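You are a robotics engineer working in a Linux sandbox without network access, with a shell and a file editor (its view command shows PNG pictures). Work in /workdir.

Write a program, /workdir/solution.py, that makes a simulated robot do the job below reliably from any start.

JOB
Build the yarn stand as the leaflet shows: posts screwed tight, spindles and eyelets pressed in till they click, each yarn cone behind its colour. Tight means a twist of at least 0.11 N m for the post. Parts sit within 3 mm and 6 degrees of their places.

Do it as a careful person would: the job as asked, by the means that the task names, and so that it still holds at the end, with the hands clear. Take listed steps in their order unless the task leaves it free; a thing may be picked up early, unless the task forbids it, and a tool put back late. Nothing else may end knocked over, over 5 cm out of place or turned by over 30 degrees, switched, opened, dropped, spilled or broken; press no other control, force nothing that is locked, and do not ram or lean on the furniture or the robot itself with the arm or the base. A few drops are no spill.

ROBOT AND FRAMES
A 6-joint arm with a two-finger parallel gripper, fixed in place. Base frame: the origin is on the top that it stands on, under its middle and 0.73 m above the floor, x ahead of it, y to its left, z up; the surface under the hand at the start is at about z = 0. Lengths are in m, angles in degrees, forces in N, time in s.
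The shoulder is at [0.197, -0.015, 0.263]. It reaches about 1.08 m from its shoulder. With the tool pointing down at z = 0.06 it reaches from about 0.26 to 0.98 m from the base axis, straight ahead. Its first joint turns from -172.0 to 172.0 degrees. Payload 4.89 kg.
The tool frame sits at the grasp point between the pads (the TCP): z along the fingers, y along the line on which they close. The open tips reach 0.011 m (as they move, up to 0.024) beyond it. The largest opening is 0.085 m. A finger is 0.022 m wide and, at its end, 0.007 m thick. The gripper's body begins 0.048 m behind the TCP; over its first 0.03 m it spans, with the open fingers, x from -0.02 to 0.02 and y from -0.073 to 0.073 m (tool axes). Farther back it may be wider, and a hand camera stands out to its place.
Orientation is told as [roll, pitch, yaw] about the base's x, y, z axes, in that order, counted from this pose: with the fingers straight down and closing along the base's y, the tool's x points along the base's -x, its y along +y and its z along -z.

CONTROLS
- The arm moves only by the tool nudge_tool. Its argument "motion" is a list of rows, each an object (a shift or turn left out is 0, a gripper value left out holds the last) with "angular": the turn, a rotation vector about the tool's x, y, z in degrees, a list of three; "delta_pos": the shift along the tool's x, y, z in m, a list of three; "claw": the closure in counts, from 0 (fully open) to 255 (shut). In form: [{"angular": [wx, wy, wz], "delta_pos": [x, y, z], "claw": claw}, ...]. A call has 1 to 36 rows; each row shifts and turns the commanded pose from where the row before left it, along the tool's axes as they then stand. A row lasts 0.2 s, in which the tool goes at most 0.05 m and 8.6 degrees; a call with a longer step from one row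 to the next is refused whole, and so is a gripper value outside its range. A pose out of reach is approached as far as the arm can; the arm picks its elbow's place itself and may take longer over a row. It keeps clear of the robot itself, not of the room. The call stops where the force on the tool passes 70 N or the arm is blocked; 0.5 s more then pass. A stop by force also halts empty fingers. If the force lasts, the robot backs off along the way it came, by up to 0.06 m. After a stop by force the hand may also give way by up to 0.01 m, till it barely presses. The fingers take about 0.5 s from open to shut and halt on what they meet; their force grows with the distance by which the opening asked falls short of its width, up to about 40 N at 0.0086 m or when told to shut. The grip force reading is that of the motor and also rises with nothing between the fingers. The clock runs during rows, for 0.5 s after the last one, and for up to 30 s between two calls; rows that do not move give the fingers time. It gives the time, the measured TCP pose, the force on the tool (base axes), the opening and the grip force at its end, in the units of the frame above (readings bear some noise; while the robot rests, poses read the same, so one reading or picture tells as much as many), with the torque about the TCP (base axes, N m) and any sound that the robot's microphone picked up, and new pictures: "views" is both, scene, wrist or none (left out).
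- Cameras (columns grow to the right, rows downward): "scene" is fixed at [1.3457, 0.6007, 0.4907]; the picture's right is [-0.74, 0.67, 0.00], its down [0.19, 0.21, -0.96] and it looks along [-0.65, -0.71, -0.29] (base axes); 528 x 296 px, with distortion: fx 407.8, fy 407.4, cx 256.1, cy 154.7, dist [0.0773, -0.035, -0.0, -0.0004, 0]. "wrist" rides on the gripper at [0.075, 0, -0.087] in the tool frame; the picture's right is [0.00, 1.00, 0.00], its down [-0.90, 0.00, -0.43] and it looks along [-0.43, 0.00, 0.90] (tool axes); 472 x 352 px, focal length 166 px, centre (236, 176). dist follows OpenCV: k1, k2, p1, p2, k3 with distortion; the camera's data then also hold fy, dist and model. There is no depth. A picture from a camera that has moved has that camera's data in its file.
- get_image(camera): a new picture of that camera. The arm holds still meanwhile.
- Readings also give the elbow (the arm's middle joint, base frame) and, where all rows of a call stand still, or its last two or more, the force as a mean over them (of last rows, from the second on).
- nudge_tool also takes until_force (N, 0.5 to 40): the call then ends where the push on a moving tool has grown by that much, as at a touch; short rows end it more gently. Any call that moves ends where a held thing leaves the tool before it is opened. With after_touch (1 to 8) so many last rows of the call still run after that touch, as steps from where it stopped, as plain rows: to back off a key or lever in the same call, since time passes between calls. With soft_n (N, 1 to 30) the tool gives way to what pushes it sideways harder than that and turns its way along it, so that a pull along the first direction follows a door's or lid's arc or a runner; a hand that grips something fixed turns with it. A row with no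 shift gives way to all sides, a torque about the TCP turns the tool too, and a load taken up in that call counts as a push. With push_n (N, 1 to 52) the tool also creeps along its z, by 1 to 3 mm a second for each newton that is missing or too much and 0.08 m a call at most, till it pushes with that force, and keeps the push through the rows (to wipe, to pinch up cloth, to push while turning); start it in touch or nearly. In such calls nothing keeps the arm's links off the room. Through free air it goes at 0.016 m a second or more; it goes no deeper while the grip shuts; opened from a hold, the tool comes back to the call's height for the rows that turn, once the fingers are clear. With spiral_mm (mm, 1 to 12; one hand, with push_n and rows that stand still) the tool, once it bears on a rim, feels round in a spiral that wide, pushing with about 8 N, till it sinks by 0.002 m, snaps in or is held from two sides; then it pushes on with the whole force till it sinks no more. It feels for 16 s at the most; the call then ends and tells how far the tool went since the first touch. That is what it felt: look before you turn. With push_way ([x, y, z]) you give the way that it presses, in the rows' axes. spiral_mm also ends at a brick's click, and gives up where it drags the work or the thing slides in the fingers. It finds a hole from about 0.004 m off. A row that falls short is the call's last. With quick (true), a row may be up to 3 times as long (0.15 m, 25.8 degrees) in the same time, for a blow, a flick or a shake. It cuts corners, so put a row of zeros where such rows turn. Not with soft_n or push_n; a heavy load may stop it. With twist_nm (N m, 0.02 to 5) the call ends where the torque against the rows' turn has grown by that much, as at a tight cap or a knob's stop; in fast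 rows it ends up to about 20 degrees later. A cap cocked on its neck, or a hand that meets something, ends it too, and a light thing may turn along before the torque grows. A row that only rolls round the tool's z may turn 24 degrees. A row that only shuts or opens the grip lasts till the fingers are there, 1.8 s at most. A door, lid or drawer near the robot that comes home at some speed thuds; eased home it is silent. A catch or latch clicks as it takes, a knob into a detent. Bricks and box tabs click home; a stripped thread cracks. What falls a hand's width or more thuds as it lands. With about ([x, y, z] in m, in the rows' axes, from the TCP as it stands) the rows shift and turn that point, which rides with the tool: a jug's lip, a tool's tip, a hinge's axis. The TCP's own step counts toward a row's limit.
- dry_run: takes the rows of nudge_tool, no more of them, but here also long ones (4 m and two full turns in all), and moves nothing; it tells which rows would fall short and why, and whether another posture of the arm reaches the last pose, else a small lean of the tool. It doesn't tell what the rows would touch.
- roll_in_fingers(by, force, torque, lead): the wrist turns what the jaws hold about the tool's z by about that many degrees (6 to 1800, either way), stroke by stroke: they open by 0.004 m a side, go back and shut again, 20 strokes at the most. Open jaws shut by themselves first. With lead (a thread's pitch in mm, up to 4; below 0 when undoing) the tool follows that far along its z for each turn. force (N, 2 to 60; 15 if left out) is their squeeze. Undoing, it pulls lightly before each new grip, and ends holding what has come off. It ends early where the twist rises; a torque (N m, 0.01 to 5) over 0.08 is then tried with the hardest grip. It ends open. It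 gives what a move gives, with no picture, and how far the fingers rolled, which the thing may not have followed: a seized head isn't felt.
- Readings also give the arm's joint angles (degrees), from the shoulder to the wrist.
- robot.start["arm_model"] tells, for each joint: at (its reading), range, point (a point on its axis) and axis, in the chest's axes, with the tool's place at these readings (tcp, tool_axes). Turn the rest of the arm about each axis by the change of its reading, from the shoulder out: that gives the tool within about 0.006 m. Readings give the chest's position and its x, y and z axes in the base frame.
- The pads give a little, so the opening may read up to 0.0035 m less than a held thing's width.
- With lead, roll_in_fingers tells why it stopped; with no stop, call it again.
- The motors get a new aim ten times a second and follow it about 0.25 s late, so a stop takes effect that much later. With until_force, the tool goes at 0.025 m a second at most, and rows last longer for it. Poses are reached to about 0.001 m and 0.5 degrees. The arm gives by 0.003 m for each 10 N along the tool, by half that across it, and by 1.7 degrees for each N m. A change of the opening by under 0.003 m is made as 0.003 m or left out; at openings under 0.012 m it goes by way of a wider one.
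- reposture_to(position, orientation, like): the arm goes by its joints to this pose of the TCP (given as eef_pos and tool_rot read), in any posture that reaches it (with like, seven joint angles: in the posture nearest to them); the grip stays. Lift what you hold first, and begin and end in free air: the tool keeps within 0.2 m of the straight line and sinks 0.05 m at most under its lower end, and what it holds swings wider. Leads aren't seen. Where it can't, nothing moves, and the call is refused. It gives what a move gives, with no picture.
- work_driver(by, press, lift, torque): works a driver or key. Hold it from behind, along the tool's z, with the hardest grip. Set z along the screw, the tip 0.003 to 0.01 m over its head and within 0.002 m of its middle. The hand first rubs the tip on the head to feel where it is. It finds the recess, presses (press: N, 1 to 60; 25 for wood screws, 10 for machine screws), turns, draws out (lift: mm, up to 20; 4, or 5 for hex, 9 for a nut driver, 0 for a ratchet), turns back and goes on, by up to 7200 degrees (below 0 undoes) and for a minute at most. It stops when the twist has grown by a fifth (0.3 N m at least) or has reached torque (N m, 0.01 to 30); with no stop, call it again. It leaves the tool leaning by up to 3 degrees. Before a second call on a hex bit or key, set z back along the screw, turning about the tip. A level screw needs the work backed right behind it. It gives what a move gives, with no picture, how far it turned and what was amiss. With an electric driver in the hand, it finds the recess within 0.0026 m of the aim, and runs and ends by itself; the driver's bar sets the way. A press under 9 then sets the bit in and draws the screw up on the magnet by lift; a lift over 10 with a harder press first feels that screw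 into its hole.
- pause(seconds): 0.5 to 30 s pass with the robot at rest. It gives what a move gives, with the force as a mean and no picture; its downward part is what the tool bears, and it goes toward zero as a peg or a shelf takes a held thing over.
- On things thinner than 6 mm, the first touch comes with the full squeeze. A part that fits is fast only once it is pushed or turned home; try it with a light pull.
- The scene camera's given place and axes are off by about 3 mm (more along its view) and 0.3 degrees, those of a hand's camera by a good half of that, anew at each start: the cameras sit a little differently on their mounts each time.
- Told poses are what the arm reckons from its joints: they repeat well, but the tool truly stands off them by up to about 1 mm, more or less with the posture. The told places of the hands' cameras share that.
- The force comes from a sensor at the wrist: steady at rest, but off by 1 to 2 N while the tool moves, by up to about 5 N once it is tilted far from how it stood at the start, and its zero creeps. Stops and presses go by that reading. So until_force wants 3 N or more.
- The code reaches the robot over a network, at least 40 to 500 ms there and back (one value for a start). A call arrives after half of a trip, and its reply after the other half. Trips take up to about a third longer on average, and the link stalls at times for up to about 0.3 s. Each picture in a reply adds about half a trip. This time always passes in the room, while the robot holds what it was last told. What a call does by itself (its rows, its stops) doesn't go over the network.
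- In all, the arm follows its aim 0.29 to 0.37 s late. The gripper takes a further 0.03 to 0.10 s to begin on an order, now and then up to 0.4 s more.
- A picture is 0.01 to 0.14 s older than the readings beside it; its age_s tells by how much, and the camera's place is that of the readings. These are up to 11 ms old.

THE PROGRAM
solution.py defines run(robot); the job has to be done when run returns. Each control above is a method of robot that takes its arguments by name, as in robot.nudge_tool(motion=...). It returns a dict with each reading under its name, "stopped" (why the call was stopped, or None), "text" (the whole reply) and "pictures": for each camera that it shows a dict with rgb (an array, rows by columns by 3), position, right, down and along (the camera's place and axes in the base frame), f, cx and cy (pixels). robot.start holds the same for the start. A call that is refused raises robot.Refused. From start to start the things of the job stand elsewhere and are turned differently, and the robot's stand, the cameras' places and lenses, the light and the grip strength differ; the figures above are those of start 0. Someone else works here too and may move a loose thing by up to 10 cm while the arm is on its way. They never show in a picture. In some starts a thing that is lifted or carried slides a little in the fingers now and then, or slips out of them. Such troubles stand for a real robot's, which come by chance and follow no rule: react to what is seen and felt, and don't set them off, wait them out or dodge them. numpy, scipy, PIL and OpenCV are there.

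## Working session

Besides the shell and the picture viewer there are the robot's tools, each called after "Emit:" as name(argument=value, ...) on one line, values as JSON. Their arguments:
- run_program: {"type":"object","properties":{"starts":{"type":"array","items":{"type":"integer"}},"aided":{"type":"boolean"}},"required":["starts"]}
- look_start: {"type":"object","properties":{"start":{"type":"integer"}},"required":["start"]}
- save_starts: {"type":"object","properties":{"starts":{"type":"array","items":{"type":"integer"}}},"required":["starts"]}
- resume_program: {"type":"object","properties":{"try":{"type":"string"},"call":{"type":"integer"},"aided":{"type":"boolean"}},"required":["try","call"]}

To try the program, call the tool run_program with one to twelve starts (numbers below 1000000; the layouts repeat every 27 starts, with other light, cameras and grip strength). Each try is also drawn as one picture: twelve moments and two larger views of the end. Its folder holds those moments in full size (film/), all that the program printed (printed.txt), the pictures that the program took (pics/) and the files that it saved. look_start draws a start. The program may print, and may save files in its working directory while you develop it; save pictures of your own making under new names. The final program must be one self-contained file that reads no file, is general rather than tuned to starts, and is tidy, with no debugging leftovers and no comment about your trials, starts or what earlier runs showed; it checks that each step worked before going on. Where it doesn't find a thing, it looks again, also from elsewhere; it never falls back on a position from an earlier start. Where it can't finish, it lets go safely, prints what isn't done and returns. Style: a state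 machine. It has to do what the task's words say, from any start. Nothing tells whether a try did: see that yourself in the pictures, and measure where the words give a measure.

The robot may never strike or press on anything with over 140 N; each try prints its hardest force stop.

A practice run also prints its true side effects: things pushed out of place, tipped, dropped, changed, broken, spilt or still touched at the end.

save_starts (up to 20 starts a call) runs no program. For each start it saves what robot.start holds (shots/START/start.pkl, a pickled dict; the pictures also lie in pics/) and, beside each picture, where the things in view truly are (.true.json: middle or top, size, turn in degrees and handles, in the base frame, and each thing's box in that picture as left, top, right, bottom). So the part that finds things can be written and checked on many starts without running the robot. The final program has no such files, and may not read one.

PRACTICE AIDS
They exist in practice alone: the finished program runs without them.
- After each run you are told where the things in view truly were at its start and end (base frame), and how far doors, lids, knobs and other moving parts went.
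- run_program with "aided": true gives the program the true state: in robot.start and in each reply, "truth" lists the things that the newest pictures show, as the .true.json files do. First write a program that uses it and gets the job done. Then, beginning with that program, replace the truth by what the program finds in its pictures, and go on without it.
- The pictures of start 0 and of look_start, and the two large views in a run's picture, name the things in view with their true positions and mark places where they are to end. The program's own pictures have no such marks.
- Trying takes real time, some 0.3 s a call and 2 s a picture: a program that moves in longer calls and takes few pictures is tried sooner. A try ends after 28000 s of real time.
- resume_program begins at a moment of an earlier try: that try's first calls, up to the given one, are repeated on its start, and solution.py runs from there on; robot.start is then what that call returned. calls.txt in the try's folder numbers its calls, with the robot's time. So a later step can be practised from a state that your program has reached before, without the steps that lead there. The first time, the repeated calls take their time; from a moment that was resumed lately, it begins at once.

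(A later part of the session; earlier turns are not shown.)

View /workdir/runs/033_start85/film.png

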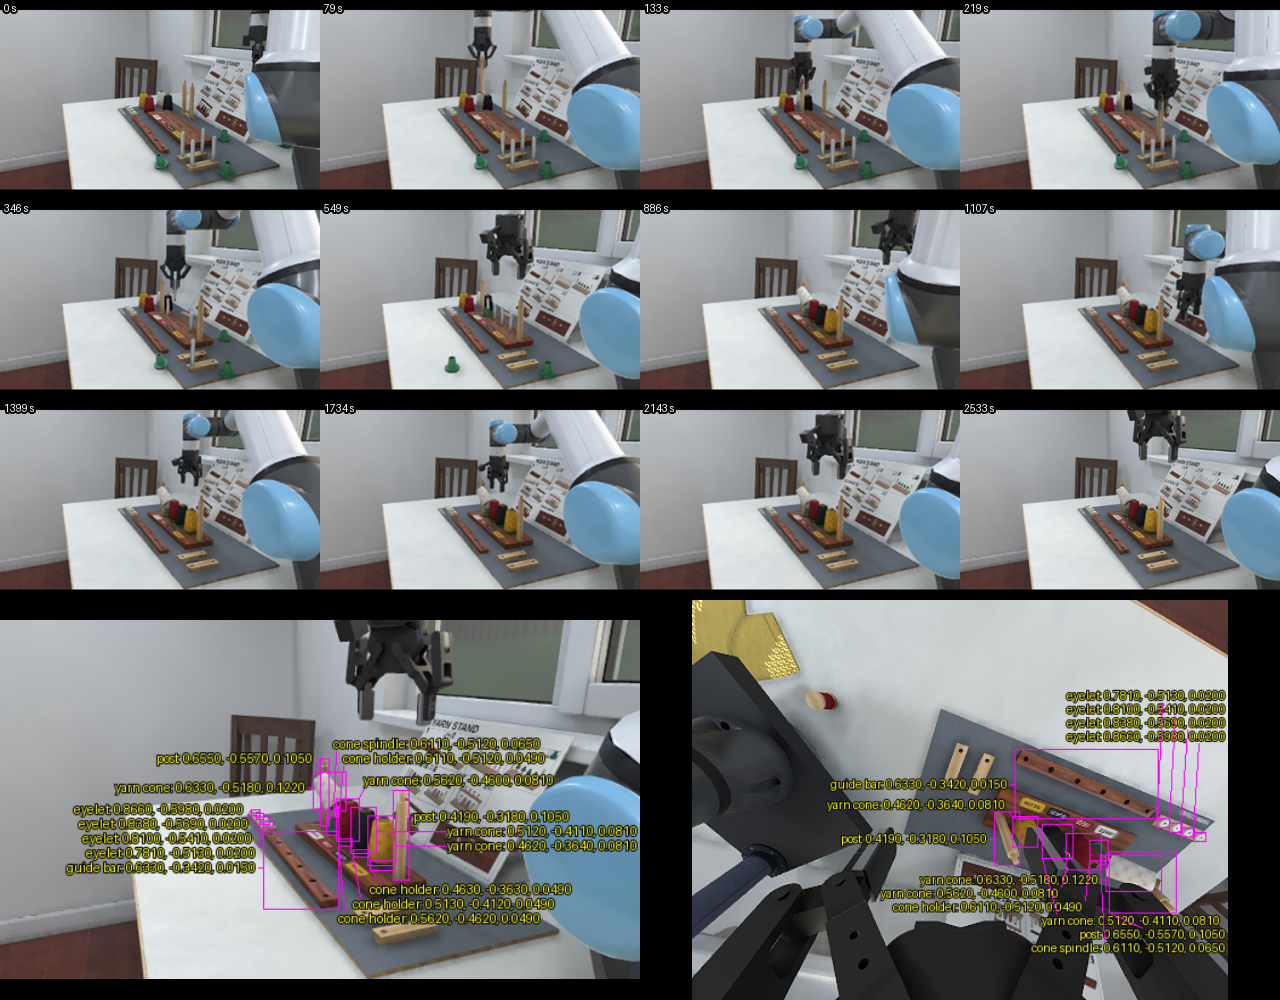

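```bash
cd /workdir; wc -l dev/src/*.py; cat dev/src/g_bench.py
```

```text
   131 dev/src/a_geometry.py
   188 dev/src/b_shapes.py
   279 dev/src/c_vision.py
   186 dev/src/d_search.py
   178 dev/src/d_strays.py
   174 dev/src/e_arm.py
   481 dev/src/f_plan.py
   338 dev/src/g_bench.py
   684 dev/src/h_job.py
    56 dev/src/z_debug.py
  2695 total


# ---------------------------------------------------------------- what lies where

PLAUSIBLE, LIKELY, CERTAIN = 0.42, 0.5, 0.62    # agreements
KIT = {POST: 2, SPINDLE: 4, HOLDER: 4, CONE: 4, BAR: 1, EYELET: 4}
OVERVIEWS = [(0.52, -0.15, 0.45), (0.42, -0.25, 0.48), (0.5, 0.2, 0.45), (0.7, -0.1, 0.42)]
# Viewpoints in the base's frame: x, y, z and the hand's yaw.
TOURS = [
    [(0.2, 0.24, 0.28, -90), (0.25, 0, 0.24, -90), (0, 0.02, 0.31, -90), (-0.27, -0.12, 0.27, -90),
     (-0.25, 0.1, 0.25, -70)],
    [(-0.3, -0.05, 0.24, -20), (-0.2, 0.22, 0.26, -120), (0.1, 0.25, 0.28, -90), (0.3, 0.1, 0.24, -30)],
    [(0.25, -0.08, 0.26, 0), (0, -0.05, 0.3, -130), (-0.4, -0.15, 0.26, -140), (-0.3, 0.1, 0.3, 170)],
]


@dataclass(eq=False)
class Thing:
    shape: object
    pose: Pose                  # relative to the base once it is built in
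    colour: str = ''
    quality: float = 0.0        # how surely the pictures showed it
    views: tuple = ()           # the close views of one that has fallen
    shades: tuple = ()          # in the holes of the bar
    misses: int = 0             # how often the fingers did not get round it
    built_in: bool = False

    @property
    def middle(self):
        return self.pose(self.shape.middle)

    def is_at(self, other):
        return np.linalg.norm(self.middle - other.middle) < 0.012


class Bench:
    """The room, the base and the parts, as the pictures show them."""

    def __init__(self, arm):
        self.arm, self.base, self.things, self.labels = arm, None, [], []
        self.room, self.floor, self.barred = [], [(TABLE, Pose())], []
        self.album = []         # wide views of the table as it was at first
        self.first_base = None  # the base's pose in them
        self.examined = []      # places at which a lost part was looked for
        self.first_shades = ()  # in the holes of the bar as it was laid out

    def pose_of(self, thing):
        return self.base @ thing.pose if thing.built_in else thing.pose

    def loose(self, shape):
        return [t for t in self.things if t.shape is shape and not t.built_in]

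    def bar(self):
        return next(t for t in self.things if t.shape is BAR)

    def parts(self, *but):
        return [(t.shape, self.pose_of(t)) for t in self.things if t not in but]

    def screens(self, *but):
        """All that may hide a part from the camera."""
        return self.parts(*but) + self.floor[2:] + self.room + ROBOT[:1] + [(BASE, self.base)]

    def ground(self, *but):
        """All that a part may lie on."""
        boards = [(shape, pose) for shape, pose in self.parts(*but) if shape is BAR]
        return self.floor + boards + ([(BASE, self.base)] if self.base else [])

    def obstacles(self, *but):
        solids = self.parts(*but) + [(BASE, self.base or Pose(-Z))]
        return Obstacles(np.concatenate([pose(shape.skin) for shape, pose in solids]),
                         self.room, self.ground(*but), list(self.barred))

    # -------------------------------------------------- getting about

    def can_travel(self, goal, onward, load, but=()):
        """Tells whether there is a safe way to the goal, and on from there, that the arm can follow."""
        route = plan_route(self.arm.aim, goal, load, self.obstacles(*but))
        return route is not None and self.arm.can_follow(route + [onward])

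    def travel(self, goal, load, opening=None, but=()):
        """Goes to the goal, keeping clear of everything. Tells whether it got there."""
        arm = self.arm
        route = plan_route(arm.aim, goal, load, self.obstacles(*but))
        if route is None or not arm.can_follow(route):
            return False
        route = [arm.aim] + route
        if arm.follow(route[1:], opening):
            arm.ease_aim()
            return True
        if not arm.lost_hold:
            here = int(np.argmin([distance_between(arm.pose, pose) for pose in route]))
            self.barred.append(route[min(here + 1, len(route) - 1)])
            for pose in route[max(here - 2, 0):here][::-1] or route[:1]:
                arm.move(pose, stride=0.02)
        return False

    def look_from(self, tool):
        """A picture from the nearest pose to that one at which the empty hand is in the clear."""
        roll = posture(tool)[1]
        tool = within_reach(tool @ Pose(R=turn(Z, np.clip(roll, -150, 150) - roll)))
        load = Load(FULL_OPENING)
        self.travel(way_out(tool, load, self.obstacles())[-1], load, FULL_OPENING)
        return self.arm.look()

    def look_at(self, place, distance, bearing=None):
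        """A picture of a place from the handiest pose, if need be with the camera at a bearing from it."""
        load, obstacles, options = Load(FULL_OPENING), self.obstacles(), []
        screens = self.room + ROBOT[:1] + [(s, pose) for s, pose in self.parts() if s.height > 0.05]
        for heading in range(0, 360, 30) if bearing is None else bearing + np.array([0, -20, 20, -45, 45]):
            for lean, farther in ((22, 0), (22, 0.05), (38, 0), (38, 0.06), (22, 0.12)):
                eye = place + (distance + farther) * turn(Z, heading) @ turn(Y, lean) @ Z
                hidden = any(s.blocks(pose.local([place + 0.02 * Z]), pose.local(eye))[0] for s, pose in screens)
                for yaw in heading + np.array([180, 90, -90]):
                    tool = pointing((0, 0, 0), yaw)
                    tool = tool.shifted(eye - tool(CAMERA_MOUNT.p))
                    room = load.clearance(tool, obstacles) if reachable(tool) else 0
                    if room > 0.008:
                        cost = (0.05 * hidden + 0.1 * farther + 0.0002 * lean + 0.004 * (yaw != heading + 180)
                                + 4e-5 * abs(posture(tool)[1] - self.arm.roll)
                                + 0.0002 * abs(0 if bearing is None else heading - bearing))
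                        options.append((cost - min(room, 0.025), tool))
        if not options:
            away = unit((self.base.p - place) * [1, 1, 0])
            return self.look_from(pointing(place + distance * (Z + away), np.degrees(np.arctan2(*away[1::-1]))))
        for _, tool in sorted(options, key=lambda option: option[0])[:3]:
            if self.travel(tool, load, FULL_OPENING):
                break
        return self.arm.look()

    def tour(self, viewpoints):
        heading = np.degrees(np.arctan2(self.base.R[1, 0], self.base.R[0, 0]))
        return [self.look_from(pointing(self.base(v[:3]), heading + v[3])) for v in viewpoints]

    # -------------------------------------------------- the base

    def spot_base(self, view):
        """Searches a view for the base. Tells whether it is there."""
        others = [(t.shape, t.pose) for t in self.things if not t.built_in]
        found = [fit([view], BASE, pose, (0.01, 0.01, 0, 0, 0, 3), others)
                 for pose in find_boards([view], BASE, BASE_TOP, view.tool.p, 0.7)]
        pose, quality = max(found, key=lambda f: f[1], default=(None, 0))
        note(self.arm, 'spot base', view, BASE, pose, quality)  # DBG
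        if quality > 0.48:
            self.base = pose
        return quality > 0.48

    def refit_base(self, view):
        """Follows small moves of the base, if the view shows it clearly. Tells whether it is about where it was."""
        pose, quality = fit([view], BASE, self.base, (0.003, 0.003, 0, 0, 0, 1), self.parts())
        note(self.arm, 'base', view, BASE, pose, quality, self.base)  # DBG
        if quality > CERTAIN:
            self.base = pose
        return quality > PLAUSIBLE

    def refit_built_in(self, thing, view):
        """Measures how a part that is built in sits within its play."""
        pose, quality = fit([view], thing.shape, self.pose_of(thing), (0.001, 0.001, 0.0003, 0.2, 0.1, 0.3),
                            self.parts(thing))
        note(self.arm, 'built in', view, thing.shape, pose, quality, self.pose_of(thing))  # DBG
        if quality > PLAUSIBLE:
            thing.pose = self.base.inverse() @ pose

    def furnish(self):
        """Lays out the room round the base."""
        kit = Pose(self.base.p * [1, 1, 0], self.base.R)
        self.room = [(WALL, kit), (WINDOW, kit), (LEAFLET, kit @ LEAFLET_PLACE)]
        self.floor = [(box, kit) for box in [TABLE, MAT] + RACKS]

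    def survey(self):
        """Finds the base and the parts, and calibrates the camera. Tells whether that worked."""
        for position in OVERVIEWS:
            overview = self.look_from(pointing(position, 0))
            if self.spot_base(overview):
                break
        else:
            return False
        self.furnish()
        self.album = [overview] + self.tour(TOURS[0])
        self.base, quality = calibrate(self.arm.camera, self.album, self.base)
        if quality < 0.55:
            return False
        self.furnish()
        for shape in KIT:
            self.search(shape, self.album)
        middle = pointing(self.base((-0.02, 0.02, 0.115)), 0)
        views = self.album + [self.look_from(middle @ Pose(R=turn(Z, roll - posture(middle)[1])))
                              for roll in (120, 0, -120)]
        self.base, quality = calibrate(self.arm.camera, views, self.base)
        self.labels = [yarn_colour(views, self.base(joined(rectangle(
            (u - 0.026, LABEL_OFFSET - 0.008), (u + 0.026, LABEL_OFFSET + 0.008), 0, 0.004))[0]))
            for u in CONE_PLACES]
        print('survey', self.base.p, '%.2f' % quality, self.labels, Pose().step_to(self.arm.camera.error) * 1000)  # DBG
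        self.first_base = self.base
        return quality > 0.55 and len(set(self.labels)) == len(CONE_PLACES)

    # -------------------------------------------------- the loose parts

    def has_room(self, thing, *but):
        """Tells whether a part could be where it seems to be, for all else that is there."""
        solids = self.parts(thing, *but) + self.room + ROBOT + [(BASE, self.base)]
        return nearest(thing.middle[None], solids)[0] > 0.4 * min(thing.shape.radius, 0.01)

    def standing(self, shape, views, centre, half):
        """Loose parts of this shape that the views show the right way up, the likeliest first."""
        screens = self.screens(*self.loose(shape))
        if shape is BAR:
            found = [fit_resting(views, BAR, pose, screens)
                     for pose in find_boards(views, BAR, 0.018, centre, half, self.base)]
            found.sort(key=lambda f: -f[1])
        else:
            found = find_standing(views, shape, centre, half, screens)
        things = [Thing(shape, pose, colour_of(views, shape, pose), quality) for pose, quality in found]
        print('   found', shape.name, ' '.join('%.2f(%.3f %.3f)%s' % (t.quality, *t.pose.p[:2], '' if self.has_room(t, *self.loose(shape)) else 'X') for t in things[:KIT[shape] + 2]))  # DBG
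        return [t for t in things if t.quality > PLAUSIBLE and self.has_room(t, *self.loose(shape))
                and BASE.distance(self.base.local(t.pose.p) * [1, 1, 0]) > 0.004]

    def search(self, shape, views):
        """Forgets the loose parts of this shape and finds them afresh."""
        found = self.standing(shape, views, self.base.p, 0.7)
        self.things = [t for t in self.things if t not in self.loose(shape)]
        self.things += found[:KIT[shape] - sum(t.shape is shape for t in self.things)]

    def refit(self, thing, view):
        """Measures a loose part in a close view. Tells whether it is about where it was."""
        view.stress_faint_edges()
        if thing.views:
            view.leave_out(self.parts(thing))
            pose, quality = refit_fallen([*thing.views, view], thing.shape, thing.pose,
                                         self.screens(thing), self.ground(thing))
        else:
            pose, quality = fit_resting([view], thing.shape, thing.pose, self.screens(thing))
        note(self.arm, 'refit', view, thing.shape, pose, quality, thing.pose)  # DBG
        seen = quality > (0.55 if thing.shape is BAR else PLAUSIBLE)
        if seen:
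            thing.pose = pose
            thing.shades += rim_shades(view, pose) if thing.shape is BAR else ()
        return seen

    def is_racked(self, thing):
        return not has_fallen(thing.pose) and ground_height(thing.pose.p, self.floor) > thing.pose.p[2] + 0.004

    def is_upturned(self, bar):
        """Tells whether the bar lies face down: from below, its holes don't look as dark as they did at first."""
        self.first_shades = self.first_shades or bar.shades
        print('   shades', np.array(bar.shades), np.array(self.first_shades))  # DBG
        if debug_upturned(self): return True  # DBG
        return bool(bar.shades) and np.mean(bar.shades) > 0.31 + 0.45 * np.mean(self.first_shades)

    def search_near(self, thing, view):
        """Looks for a part that stands near the place where it was. Tells whether it shows there."""
        for found in self.standing(thing.shape, [view], thing.pose.p, 0.3 if thing.shape is BAR else 0.14):
            if found.colour == thing.colour and found.quality > LIKELY \
                    and not any(found.is_at(t) for t in self.loose(thing.shape) if t is not thing):
                thing.pose = found.pose
                return True
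        return False

    def look_again(self, thing, view):
        """Looks round about for a part that is not just where it was. Tells whether it is near there."""
        if thing.views:
            return self.examine(thing)
        return self.search_near(thing, view) or self.search_near(thing, self.look_at(thing.pose.p, 0.27))

    def examine(self, thing, *but):
        """Looks from three sides at a part that may lie any way up. Tells whether it is there."""
        shape, middle = thing.shape, thing.middle
        heading = np.degrees(np.arctan2(thing.pose.axis[1], thing.pose.axis[0]))
        views = [self.look_at(middle, 0.15 + 0.3 * shape.height, heading + side) for side in (90, 270, 0)]
        screens, ground, found = self.screens(thing, *but), self.ground(thing), []
        for view in views:
            view.stress_faint_edges()
            view.leave_out(self.parts(thing, *but))
        for view in views:
            leads = find_leads(view, shape, thing.colour or MATERIAL[shape], middle,
                               0.02 + 0.2 * shape.height, ground)
            found += [fit_fallen([view] + [v for v in views if v is not view], shape, lead, screens, ground)
                      for lead, _ in leads[:1]]
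        pose, quality = max(found, key=lambda f: f[1], default=(thing.pose, 0))
        print('   examined', ' '.join('%.2f' % q for _, q in found), 'lean %.0f' % angle(pose.axis, Z), pose(shape.middle) * 1000)  # DBG
        for view in views: note(self.arm, 'examine', view, shape, pose, quality)  # DBG
        thing.pose, thing.quality, thing.views = pose, quality, tuple(views)
        if angle(pose.axis, Z) < 8:
            thing.pose, thing.views = Pose(thing.middle - shape.middle), ()
        return quality > LIKELY and self.has_room(thing, *but)

    def take_stock(self, shape, colour, views, earlier=()):
        """Finds the standing parts of one kind afresh, then one that has strayed; gives that one, or None."""
        known = self.loose(shape)
        self.search(shape, views)
        new = [t for t in self.loose(shape) if not any(t.is_at(old) for old in known)]
        for thing in new:
            if thing.colour == colour and thing.quality > (0.75 if shape is BAR else CERTAIN):
                return thing
        for view, old in zip_longest(views, earlier):
            if old:
                view.compare(old, [Pose(), self.first_base @ self.base.inverse()])
            else:
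                view.stress_faint_edges()
        if shape is BAR:
            found = find_leaning_bar(views, self.base.p, self.screens(*self.loose(BAR)))
            bars = self.loose(BAR) + [Thing(BAR, pose, '', quality) for pose, quality in found if quality > LIKELY]
            print('   leaning', ' '.join('%.2f' % q for _, q in found))  # DBG
            self.things = [t for t in self.things if t.shape is not BAR] + sorted(bars, key=lambda t: t.quality)[-1:]
            return None
        for pose in self.leads(shape, colour, views, new):
            stray = Thing(shape, pose, colour)
            self.examined.append(stray.middle)
            if self.examine(stray, *new):
                self.things = [t for t in self.things if t not in new] + [stray]
                room = KIT[shape] - sum(t.shape is shape for t in self.things)
                self.things += [t for t in new if self.has_room(t)][:max(room, 0)]
                return stray
        return next(iter(new), None)

    def leads(self, shape, colour, views, unsure):
        """The likeliest poses of a part that has strayed; places that were examined before count less."""
        material = colour or MATERIAL[shape]
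        leads = [(t.pose, 0.5 * t.quality) for t in unsure if t.colour == colour and 0 in RESTS[shape]]
        for view in views:
            view.leave_out(self.parts(*unsure))
        for view in views:
            leads += [(pose, score * likeness(views, material, pose(inner_points(shape))))
                      for pose, score in find_leads(view, shape, material, self.base.p, 0.6, self.ground())]
        leads = distinct(shape, [
            (pose, score / 2 ** sum(shape.distance(pose.local(place)) < 0.008 for place in self.examined))
            for pose, score in leads if self.has_room(Thing(shape, pose), *unsure)])
        print('   leads', ' '.join('%.2f(%.3f %.3f)' % (q, *p(shape.middle)[:2]) for p, q in leads[:6]))  # DBG
        return [pose for pose, score in leads[:4] if score > 0.04]

    def prospects(self, shape, colour, first, lost):
        """Loose parts of one kind: the known ones, then those that ever wider searches bring up."""
        for search in range(0 if lost else -1, len(TOURS)):
            if search == 0:
                first = self.take_stock(shape, colour, [self.look_from(v.tool) for v in self.album], self.album)
            elif search > 0:
                first = self.take_stock(shape, colour, self.tour(TOURS[search]))
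            yield from sorted((t for t in self.loose(shape) if t.colour == colour), key=lambda t: (
                t is not first, t.quality < 0.55, np.linalg.norm(t.pose.p - self.base.p)))
```

```bash
cd /workdir; cat dev/src/b_shapes.py dev/src/c_vision.py
```

```text
# ---------------------------------------------------------------- the parts of the kit

class Round:
    """A solid of revolution about z, with its foot at the origin."""

    def __init__(self, name, outline, rims):
        self.name = name
        self.radii, self.heights = np.array(outline, float).T
        self.radius, self.height = self.radii.max(), self.heights[-1]
        self.middle = self.height / 2 * Z
        self.rims = joined([circle((0, 0, h), r, int(np.clip(r * 2600, 12, 40))) for r, h in rims])
        levels = np.unique(np.r_[self.heights, np.arange(0, self.height, 0.012)])
        self.skin = np.concatenate([circle((0, 0, h), self.radius_at(h), 8)[0] for h in levels])

    def radius_at(self, h):
        return np.interp(h, self.heights, self.radii)

    def distance(self, points):
        h = points[..., 2]
        side = np.hypot(points[..., 0], points[..., 1]) - self.radius_at(h)
        end = np.maximum(-h, h - self.height)
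        outside = np.hypot(np.maximum(side, 0), np.maximum(end, 0))
        return outside + np.minimum(np.maximum(side, end), 0)

    def blocks(self, points, eye):
        way = unit(eye - points)
        nearest = np.sum((Z * self.height / 2 - points) * way, axis=1)
        reach = self.height / 2 + self.radius
        along = np.maximum(nearest[:, None] + np.linspace(-reach, reach, 48), 0.002)
        samples = points[:, None] + along[..., None] * way[:, None]
        return self.distance(samples).min(axis=1) < -0.0004

    def edges(self, eye):
        """Points and tangents of the rims and of the outline that show from the eye."""
        pieces = [self.rims]
        away, bearing = np.hypot(eye[0], eye[1]), np.arctan2(eye[1], eye[0])
        for r0, r1, h0, h1 in zip(self.radii, self.radii[1:], self.heights, self.heights[1:]):
            cosine = (r0 + (r1 - r0) / max(h1 - h0, 1e-6) * (eye[2] - h0)) / max(away, 1e-6)
            if h1 - h0 < 0.005 or abs(cosine) > 0.95:
                continue
            for side in (bearing + np.arccos(cosine), bearing - np.arccos(cosine)):
                out = np.array([np.cos(side), np.sin(side), 0])
                spacing = max(0.003, self.height / 28)
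                pieces.append(line(r0 * out + h0 * Z, r1 * out + h1 * Z, spacing))
        points, tangents = joined(pieces)
        shows = ~self.blocks(points, eye)
        return points[shows], tangents[shows]


class Box:
    """A block between two corners."""

    def __init__(self, low, high):
        self.low, self.high = np.array(low), np.array(high)

    def distance(self, points):
        return box_distance(points, self.low, self.high)

    def blocks(self, points, eye):
        return box_blocks(points, eye, self.low + 0.0005, self.high - 0.0005)


class Board(Box):
    """A flat box with marks on its top face, which lies at z = 0."""

    def __init__(self, name, low, high, marks=(), spacing=0.012):
        super().__init__(low, high)
        self.name, self.middle = name, (self.low + self.high) / 2
        _, self.radius, self.height = (self.high - self.low) * [1, 0.5, 1]
        self.lines = joined(rectangle(low, high, 0, spacing) + list(marks)
                            + rectangle(low, high, low[2], 1.5 * spacing))
        self.skin = np.concatenate([joined(rectangle(low, high, z, 0.007))[0] for z in (low[2], 0)])

    def edges(self, eye):
        shows = ~self.blocks(self.lines[0], eye)
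        return self.lines[0][shows], self.lines[1][shows]


def nearest(points, solids):
    """The distance of each point from the nearest of some shapes at their poses."""
    return np.min([shape.distance(pose.local(points)) for shape, pose in solids], axis=0)


def ground_height(points, ground):
    """The height of the topmost of some level boxes under each point."""
    heights = np.zeros(points.shape[:-1])
    for box, pose in ground:
        local = pose.local(points) * [1, 1, 0] + box.high[2] * Z
        heights = np.maximum(heights, (box.distance(local) < 1e-6) * pose(local)[..., 2])
    return heights


def has_fallen(pose):
    return angle(pose.axis, Z) > 40


def resting(shape, R, place):
    """The pose of a shape in that attitude on a level top, with its middle over the place."""
    lowest = (shape.skin @ R.T)[:, 2].min()
    return Pose(place - (R @ shape.middle) * [1, 1, 0] - lowest * Z, R)


POST_PLACES = (0.168, -0.168)                   # along the base and the bar, from their middle
CONE_PLACES = (0.105, 0.035, -0.035, -0.105)
LABEL_OFFSET = 0.050                            # from the row of holes to the colour labels
EYELET_PIN = 0.0088                             # the length of an eyelet under its head
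MAT_TOP, RACK_TOP, BASE_TOP = 0.008, 0.020, 0.030

BASE = Board(
    'base', (-0.1905, -0.043, -0.022), (0.1905, 0.067, 0),
    [circle((u, 0, 0), 0.004, 12) for u in CONE_PLACES]
    + [circle((u, 0, 0), 0.003, 10) for u in POST_PLACES]
    + [side for u in CONE_PLACES for side in rectangle(
        (u - 0.0305, LABEL_OFFSET - 0.012), (u + 0.0305, LABEL_OFFSET + 0.012), 0, 0.004, 0.003)],
    spacing=0.02)
BAR = Board(
    'guide bar', (-0.185, -0.015, -0.014), (0.185, 0.015, 0),
    [circle((u, 0, 0), 0.0063, 18) for u in CONE_PLACES]
    + [circle((u, 0, 0), 0.005, 14) for u in POST_PLACES], spacing=0.008)
POST = Round(
    'post', [(0.003, 0), (0.003, 0.0085), (0.0102, 0.0086), (0.0101, 0.1485), (0.0048, 0.1486),
             (0.0048, 0.1655), (0.0035, 0.1668)],
    [(0.0102, 0.0086), (0.010, 0.1483), (0.0048, 0.1488), (0.0035, 0.1668)])
SPINDLE = Round(
    'spindle', [(0.004, 0), (0.004, 0.0109), (0.0059, 0.011), (0.0059, 0.0885), (0.0035, 0.094)],
    [(0.0059, 0.011), (0.0035, 0.094)])
HOLDER = Round(
    'cone holder', [(0.022, 0), (0.022, 0.008), (0.0133, 0.0081), (0.0099, 0.038)],
    [(0.022, 0.001), (0.022, 0.008), (0.0098, 0.038), (0.0066, 0.038)])
CONE = Round(
    'yarn cone', [(0.0265, 0), (0.0272, 0.0045), (0.0236, 0.0405), (0.0188, 0.077), (0.0101, 0.0771),
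                  (0.0094, 0.0847)],
    [(0.0272, 0.0045), (0.0185, 0.077), (0.0094, 0.0847), (0.0078, 0.0847)])
EYELET = Round(
    'eyelet', [(0.006, 0), (0.006, 0.0087), (0.0109, 0.0088), (0.0109, 0.0168), (0.0092, 0.019)],
    [(0.006, 0), (0.0027, 0), (0.0109, 0.0088), (0.0109, 0.0168), (0.0092, 0.019), (0.0028, 0.019)])


# ---------------------------------------------------------------- the hand

FULL_OPENING = 0.0851
DOWN = np.diag([-1.0, 1.0, -1.0])
CAMERA_MOUNT = Pose((0.075, 0, -0.087), np.array([[0, 1, 0], [-0.9026, 0, -0.4305],
                                                  [-0.4305, 0, 0.9026]]).T)


def tip_reach(opening):
    """How far the fingertips lie beyond the TCP."""
    sine = opening / 0.110 - 0.115
    return 0.055 * np.sqrt(1 - sine ** 2) - 0.0305


BODY_BOXES = [((-0.020, -0.040, -0.100), (0.020, 0.040, -0.048)),        # the palm
              ((-0.030, -0.030, -0.130), (0.030, 0.030, -0.098)),
              ((-0.038, -0.016, -0.130), (0.038, 0.016, -0.098)),
              ((-0.052, -0.018, -0.116), (-0.028, 0.018, -0.079)),
              ((0.030, -0.012, -0.126), (0.075, 0.012, -0.100)),        # the camera and its bracket
              ((0.068, -0.030, -0.116), (0.101, 0.030, -0.080))]


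def finger_boxes(opening):
    """Boxes in the tool frame that cover the fingers and their links, the tips first."""
    tip, inner = tip_reach(opening), opening / 2
    boxes = []
    for half, near, far, z0, z1 in ((0.011, inner, inner + 0.008, tip - 0.020, tip),
                                    (0.011, inner, inner + 0.013, tip - 0.040, tip - 0.020),
                                    (0.008, inner + 0.002, inner + 0.043, -0.055, tip - 0.040),
                                    (0.019, inner + 0.002, inner + 0.016, -0.055, tip - 0.049),
                                    (0.019, 0.010, 0.068 + 0.06 * opening, -0.095, -0.045)):
        boxes += [((-half, near, z0), (half, far, z1)), ((-half, -far, z0), (half, -near, z1))]
    return boxes


def lattice(low, high, spacing=np.inf):
    """Points all through a box, its corners among them."""
    steps = [np.linspace(a, b, int((b - a) / spacing) + 2) for a, b in zip(low, high)]
    return np.array(np.meshgrid(*steps)).reshape(3, -1).T


def centred(grip, height):
    """A part's pose in the tool's frame, after the fingers have closed on it at that height."""
    hinge = grip @ Pose(height * Z)
    across = Y * np.sign(hinge.R[1, 1])
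    axis = unit(hinge.axis * [1, 0, 1])
    hinge = Pose(hinge.p * [1, 0, 1], np.array([np.cross(across, axis), across, axis]).T)
    return hinge @ Pose(-height * Z)


# ---------------------------------------------------------------- pictures

OPPONENT = np.array([[0.33, 0.34, 0.33], [1.1, -1.1, 0], [0.45, 0.45, -0.9]], np.float32)


class Camera:
    """The hand camera, and how it truly sits against the place that is told for it."""

    def __init__(self):
        self.error = Pose()
        self.gains = None

    def balance(self, rgb):
        """Takes the colour cast out, as judged from the bright, plain parts of the first view."""
        if self.gains is None:
            pixels = rgb.reshape(-1, 3).astype(np.float32)
            top, low = pixels.max(axis=1), pixels.min(axis=1)
            plain = pixels[(low > 90) & (top < 245) & (top < 1.3 * low)]
            grey = np.median(plain / plain.mean(axis=1, keepdims=True), axis=0) if len(plain) else 1
            self.gains = np.float32(1 / grey)
        return rgb.astype(np.float32) * self.gains


class View:
    """One picture of the hand camera."""

    def __init__(self, picture, opening, camera):
        self.camera, self.opening = camera, opening
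        axes = np.array([picture['right'], picture['down'], picture['along']], float).T
        self.told = Pose(picture['position'], Rotation.from_matrix(axes).as_matrix())
        self.tool = self.told @ CAMERA_MOUNT.inverse()
        self.focal, self.centre = picture['f'], np.array([picture['cx'], picture['cy']]) - 0.5
        self.rgb = camera.balance(picture['rgb'])
        self.size = np.array(self.rgb.shape[1::-1])
        self.contrast = cv2.GaussianBlur(self.rgb, (0, 0), 0.6) @ OPPONENT.T
        self.gain = np.ones_like(self.rgb[..., 0])
        self.free = self.free_of_hand()
        self.colours = colour_classes(cv2.GaussianBlur(self.rgb, (0, 0), 0.6))

    @property
    def pose(self):
        return self.told @ self.camera.error

    def project(self, points, pose=None):
        q = (pose or self.pose).local(points)
        return self.focal * q[..., :2] / np.maximum(q[..., 2:], 1e-3) + self.centre

    def free_of_hand(self):
        mask = np.ones(self.rgb.shape[:2], np.uint8)
        eye = CAMERA_MOUNT @ self.camera.error
        for box in BODY_BOXES[:1] + finger_boxes(self.opening):
            corners = np.round(self.project(lattice(*box), eye)).astype(np.int32)
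            cv2.fillConvexPoly(mask, cv2.convexHull(corners), 0)
        mask[[0, 1, -2, -1], :] = mask[:, [0, 1, -2, -1]] = 0
        return cv2.erode(mask, np.ones((3, 3), np.uint8)).astype(np.float32)

    @staticmethod
    def sample(image, pixels):
        """Values of an image at pixels of any array shape; zero outside."""
        flat = np.clip(pixels.reshape(-1, 2), -9, 9999).astype(np.float32)
        rows = np.pad(flat, ((0, 1024 - len(flat) % 1024), (0, 0))).reshape(-1, 1024, 2)
        values = cv2.remap(image, rows, None, cv2.INTER_LINEAR)
        depth = image.shape[2:]
        return values.reshape((-1,) + depth)[:len(flat)].reshape(pixels.shape[:-1] + depth)

    def sees(self, points):
        return self.sample(self.free, self.project(points)) > 0.5

    def leave_out(self, solids):
        """Takes the pixels that these parts cover out of account; not the bar, as parts may lie on it."""
        for shape, pose in solids:
            points = pose(shape.skin)
            corners = np.round(self.project(points[self.pose.local(points)[:, 2] > 0.02])).astype(np.int32)
            if len(corners) and shape is not BAR:
                cv2.fillConvexPoly(self.free, cv2.convexHull(corners), 0)

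    def compare(self, earlier, moves):
        """Keeps only what is new since an earlier picture from the same place.

        moves lead back from where things are now to where they were then.
        """
        rays = np.array([(x, y, 1) for x in (-0.6, 0.6) for y in (-0.4, 0.4)]) @ self.pose.R.T
        corners = self.pose.p + rays * (RACK_TOP - self.pose.p[2]) / rays[:, 2:]
        now, then = (np.dstack([np.log(cv2.GaussianBlur(v.rgb, (0, 0), 0.8) + 25), v.steepness])
                     for v in (self, earlier))
        cross = cv2.getStructuringElement(cv2.MORPH_CROSS, (3, 3))
        change, rise = np.inf, np.inf
        for move in moves:
            warp = cv2.getPerspectiveTransform(np.float32(earlier.project(move(corners))),
                                               np.float32(self.project(corners)))
            before = cv2.warpPerspective(then, warp, tuple(self.size), borderMode=cv2.BORDER_REPLICATE)
            before[..., :3] += np.median((now - before)[self.free > 0, :3], axis=0)
            low, high = cv2.erode(before, cross), cv2.dilate(before, cross)
            change = np.minimum(change, np.abs(now - np.clip(now, low, high))[..., :3].max(axis=-1))
            rise = np.minimum(rise, np.maximum(now[..., 3] - 1.1 * high[..., 3], 0))
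        self.colours['new'] = ramp(cv2.dilate(change, cross), 0.025, 0.07)
        self.gradients *= (3 * rise / (now[..., 3] + 1e-4))[..., None] ** 2

    def stress_faint_edges(self):
        """Makes more of edges where the picture is plain, so that a white part shows on a white table."""
        grain = cv2.medianBlur(np.uint8(np.clip(2000 * self.steepness, 1, 255)), 81) / np.float32(2000)
        self.gain = np.clip(0.035 / grain, 1, 3)
        self.gradients *= self.gain[..., None] ** 2

    @cached_property
    def gradients(self):
        """The products xx, xy and yy of the relative contrast gradient at each pixel."""
        level = cv2.GaussianBlur(self.contrast[..., 0], (0, 0), 2)[..., None] + 40
        gy, gx = (2 * g / level for g in np.gradient(self.contrast, axis=(0, 1)))
        products = np.stack([(gx * gx).sum(-1), (gx * gy).sum(-1), (gy * gy).sum(-1)], axis=-1)
        return cv2.GaussianBlur(products, (0, 0), 0.6)

    @property
    def steepness(self):
        return np.sqrt(self.gradients[..., 0] + self.gradients[..., 2])

    def slopes(self, points, tangents):
        """How fast the picture changes across and along a tangent at each point, and whether it is seen."""
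        pixels = self.project(points)
        tx, ty = np.moveaxis(unit(self.project(points + 1e-3 * tangents) - pixels), -1, 0)
        xx, xy, yy = np.moveaxis(self.sample(self.gradients, pixels), -1, 0)
        along = np.maximum(xx * tx * tx + 2 * xy * tx * ty + yy * ty * ty, 0)
        return np.sqrt(np.maximum(xx + yy - along, 0)), np.sqrt(along), self.sample(self.free, pixels)

    def edge_strength(self, points, tangents):
        """How clearly an edge runs through each point along its tangent, and whether it is seen."""
        across, along, seen = self.slopes(points, tangents)
        return seen * ramp(across - along, 0.01, 0.16), seen


def colour_classes(rgb):
    """For each pixel, how much it looks like the kit's materials, from 0 to 1."""
    r, g, b = np.moveaxis(np.log(rgb + 6), -1, 0)
    warm, deep = r - g, g - b
    return {
        'new': np.ones_like(warm),
        'green': ramp(warm, -0.12, -0.30) * ramp(deep, -0.02, 0.06),
        'wood': ramp(warm, 0.16, 0.28) * ramp(warm, 1.05, 0.85) * ramp(deep - warm, 0.2, 0.0)
        * ramp(deep, -0.04, 0.06),
        'tan': ramp(warm, 0.01, 0.06) * ramp(deep - warm, -0.03, 0.03) * ramp(deep, 0.05, 0.12)
        * ramp(deep, 0.85, 0.62),
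        'white': ramp(np.hypot(warm, deep), 0.26, 0.14) * ramp(rgb.mean(axis=-1), 70, 120),
        'metal': ramp(np.hypot(warm, deep), 0.20, 0.08) * ramp(rgb.mean(axis=-1), 50, 90),
        'red': ramp(warm, 0.7, 0.95) * ramp(deep, 0.2, 0.05),
        'yellow': ramp(deep, 0.55, 0.8) * ramp(warm, 0.6, 0.4),
        'black': ramp(rgb.mean(axis=-1), 80, 55) * ramp(np.hypot(warm, deep), 0.5, 0.3),
    }


def yarn_colour(views, points):
    """The name of the colour that the views show at these points."""
    pixels = np.concatenate([v.sample(v.rgb, v.project(points))[v.sees(points)] for v in views])
    if not len(pixels):
        return ''
    r, g, b = np.median(pixels, axis=0) + 6
    if max(r / g, g / b) > 1.5:
        return 'red' if r / g > g / b else 'yellow'
    return 'white' if g > 92 else 'black'


def rim_shades(view, bar):
    """How light the far wall of each hole of the bar is, against the wood beyond it, where it shows aslant."""
    shades = []
    for hole in bar(np.outer(CONE_PLACES, X)):
        ray = hole - view.pose.p
        side = unit(np.cross(bar.axis, ray))
        points = (hole + np.outer([0.004, 0.0085], np.cross(side, bar.axis))[:, None]
                  + np.outer([-0.0015, 0, 0.0015], side))
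        if 32 < angle(-ray, bar.axis) < 58 and np.linalg.norm(ray) < 0.24 and view.sees(points).all():
            wall, wood = view.sample(view.rgb[..., 0], view.project(points)).mean(axis=1) + 10
            shades.append(wall / wood)
    return tuple(shades)


def colour_of(views, shape, pose):
    """The colour of a yarn cone; other parts have none that matters."""
    return yarn_colour(views, pose(circle(0.077 * Z, 0.0145, 12)[0])) if shape is CONE else ''


# ---------------------------------------------------------------- fitting shapes to edges

class EdgeMatch:
    """The edges that a view shows near those of a shape at a pose."""

    def __init__(self, view, shape, pose, others, reach):
        self.view = view
        eye = view.pose.p
        self.points, tangents = shape.edges(pose.local(eye))
        world = pose(self.points)
        shows = view.sees(world)
        in_picture = shows.sum()
        for other, other_pose in others:
            shows[shows] = ~other.blocks(other_pose.local(world[shows]), other_pose.local(eye))
        self.hidden = in_picture - shows.sum()
        self.points, world = self.points[shows], world[shows]
        pixels = view.project(world)
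        along = unit(view.project(world + 1e-4 * tangents[shows] @ pose.R.T) - pixels)
        self.normals = along[:, ::-1] * [1, -1]

        offsets = np.arange(-reach - 1, reach + 1.01, 0.5)
        across = pixels[:, None] + offsets[:, None] * self.normals[:, None]
        profile = sum(view.sample(view.contrast, across + s * along[:, None]) for s in (-1, 0, 1)) / 3
        level = (profile[..., 0].mean(axis=1) + 40) / np.maximum(view.sample(view.gain, pixels), 1)
        slope = np.linalg.norm(profile[:, 2:] - profile[:, :-2], axis=-1) / level[:, None]
        offsets = offsets[1:-1]
        left, middle, right = slope[:, :-2], slope[:, 1:-1], slope[:, 2:]
        peaks = np.where((middle >= left) & (middle > right), np.sqrt(middle), 0)
        best = np.argmax(peaks * np.exp(-0.5 * (offsets[1:-1] / (0.8 * reach)) ** 2), axis=1)
        pick = np.arange(len(best)), best
        bend = np.minimum(left[pick] - 2 * middle[pick] + right[pick], -1e-6)
        self.offsets = offsets[best + 1] + np.clip(0.25 * (left[pick] - right[pick]) / bend, -0.3, 0.3)
        self.weights = ramp(peaks[pick] ** 2, 0.015, 0.07)
        self.targets = pixels + self.offsets[:, None] * self.normals

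    def misses(self, pose, camera_error=None):
        """Distances in pixels between the shape's edges at that pose and the matched ones."""
        eye = self.view.told @ (camera_error or self.view.camera.error)
        return np.sum((self.view.project(pose(self.points), eye) - self.targets) * self.normals, axis=1)


def robust_step(misses, weights, start, spread, scale):
    """Minimises the robust sum of misses(x) with a Gaussian prior of that spread about zero."""
    x = np.array(start, float)
    free = np.flatnonzero(spread > 0)
    probe = 1e-5 * np.eye(len(x))[free]
    error = misses(x)
    slopes = np.stack([(misses(x + d) - error) / 1e-5 for d in probe], axis=1) * spread[free]
    change = np.zeros(len(free))
    for _ in range(5):
        w = weights * np.maximum(1 - ((error + slopes @ change) / scale) ** 2, 0) ** 2
        change = np.linalg.solve(slopes.T @ (w[:, None] * slopes) + np.eye(len(free)),
                                 -slopes.T @ (w * error) - x[free] / spread[free])
    x[free] += change * spread[free]
    return x


def agreement(matches, doubt=0.0):
    """The share of the model's edges that lie on an edge in the pictures; hidden ones count by doubt."""
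    hits = np.concatenate([m.weights * ramp(np.abs(m.offsets), 1.2, 0.4) for m in matches])
    return float(hits.sum() / (len(hits) + 8 + doubt * sum(m.hidden for m in matches)))


def proof(views, shape, pose, others):
    """How surely the views show a shape at a pose."""
    return agreement([EdgeMatch(v, shape, pose, others, 1.5) for v in views], 0.4)


def fit(views, shape, prior, spread, others=(), reaches=(4, 3, 2, 1.5, 1.5), pivot=0.0, start=None):
    """Moves a shape onto the edges in the views. Gives its pose and the agreement, 0 to 1.

    spread tells how far it may be from the prior: along its x, y, z, and about them in degrees,
    turning about the point at the height pivot. others are shapes and poses that may hide it.
    """
    spread = np.r_[spread[:3], np.radians(spread[3:])]
    hinge, back = prior @ Pose(pivot * Z), Pose(-pivot * Z)
    x = np.zeros(6) if start is None else np.r_[start[:3], np.radians(start[3:])]
    for reach in reaches:
        matches = [EdgeMatch(v, shape, hinge.stepped(x) @ back, others, reach) for v in views]
        x = robust_step(lambda y: np.concatenate([m.misses(hinge.stepped(y) @ back) for m in matches]),
                        np.concatenate([m.weights for m in matches]), x, spread, 0.9 * reach)
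    pose = hinge.stepped(x) @ back
    return pose, agreement([EdgeMatch(v, shape, pose, others, 1.5) for v in views])


def calibrate(camera, views, base):
    """Finds the camera's mounting error together with the base's pose, from views all round it."""
    spread = np.r_[[0.003] * 3, np.radians([0.3] * 3), 0.01, 0.01, 0.0005, np.radians([0.1, 0.1, 3])]
    x = np.r_[Pose().step_to(camera.error), np.zeros(6)]
    for reach in (5, 4, 3, 2, 1.5, 1.5, 1.2):
        matches = [EdgeMatch(v, BASE, base.stepped(x[6:]), (), reach) for v in views]
        x = robust_step(
            lambda y: np.concatenate([m.misses(base.stepped(y[6:]), Pose().stepped(y[:6]))
                                      for m in matches]),
            np.concatenate([m.weights for m in matches]), x, spread, 0.9 * reach)
        camera.error = Pose().stepped(x[:6])
    base = base.stepped(x[6:])
    return base, agreement([EdgeMatch(v, BASE, base, (), 1.5) for v in views])
```

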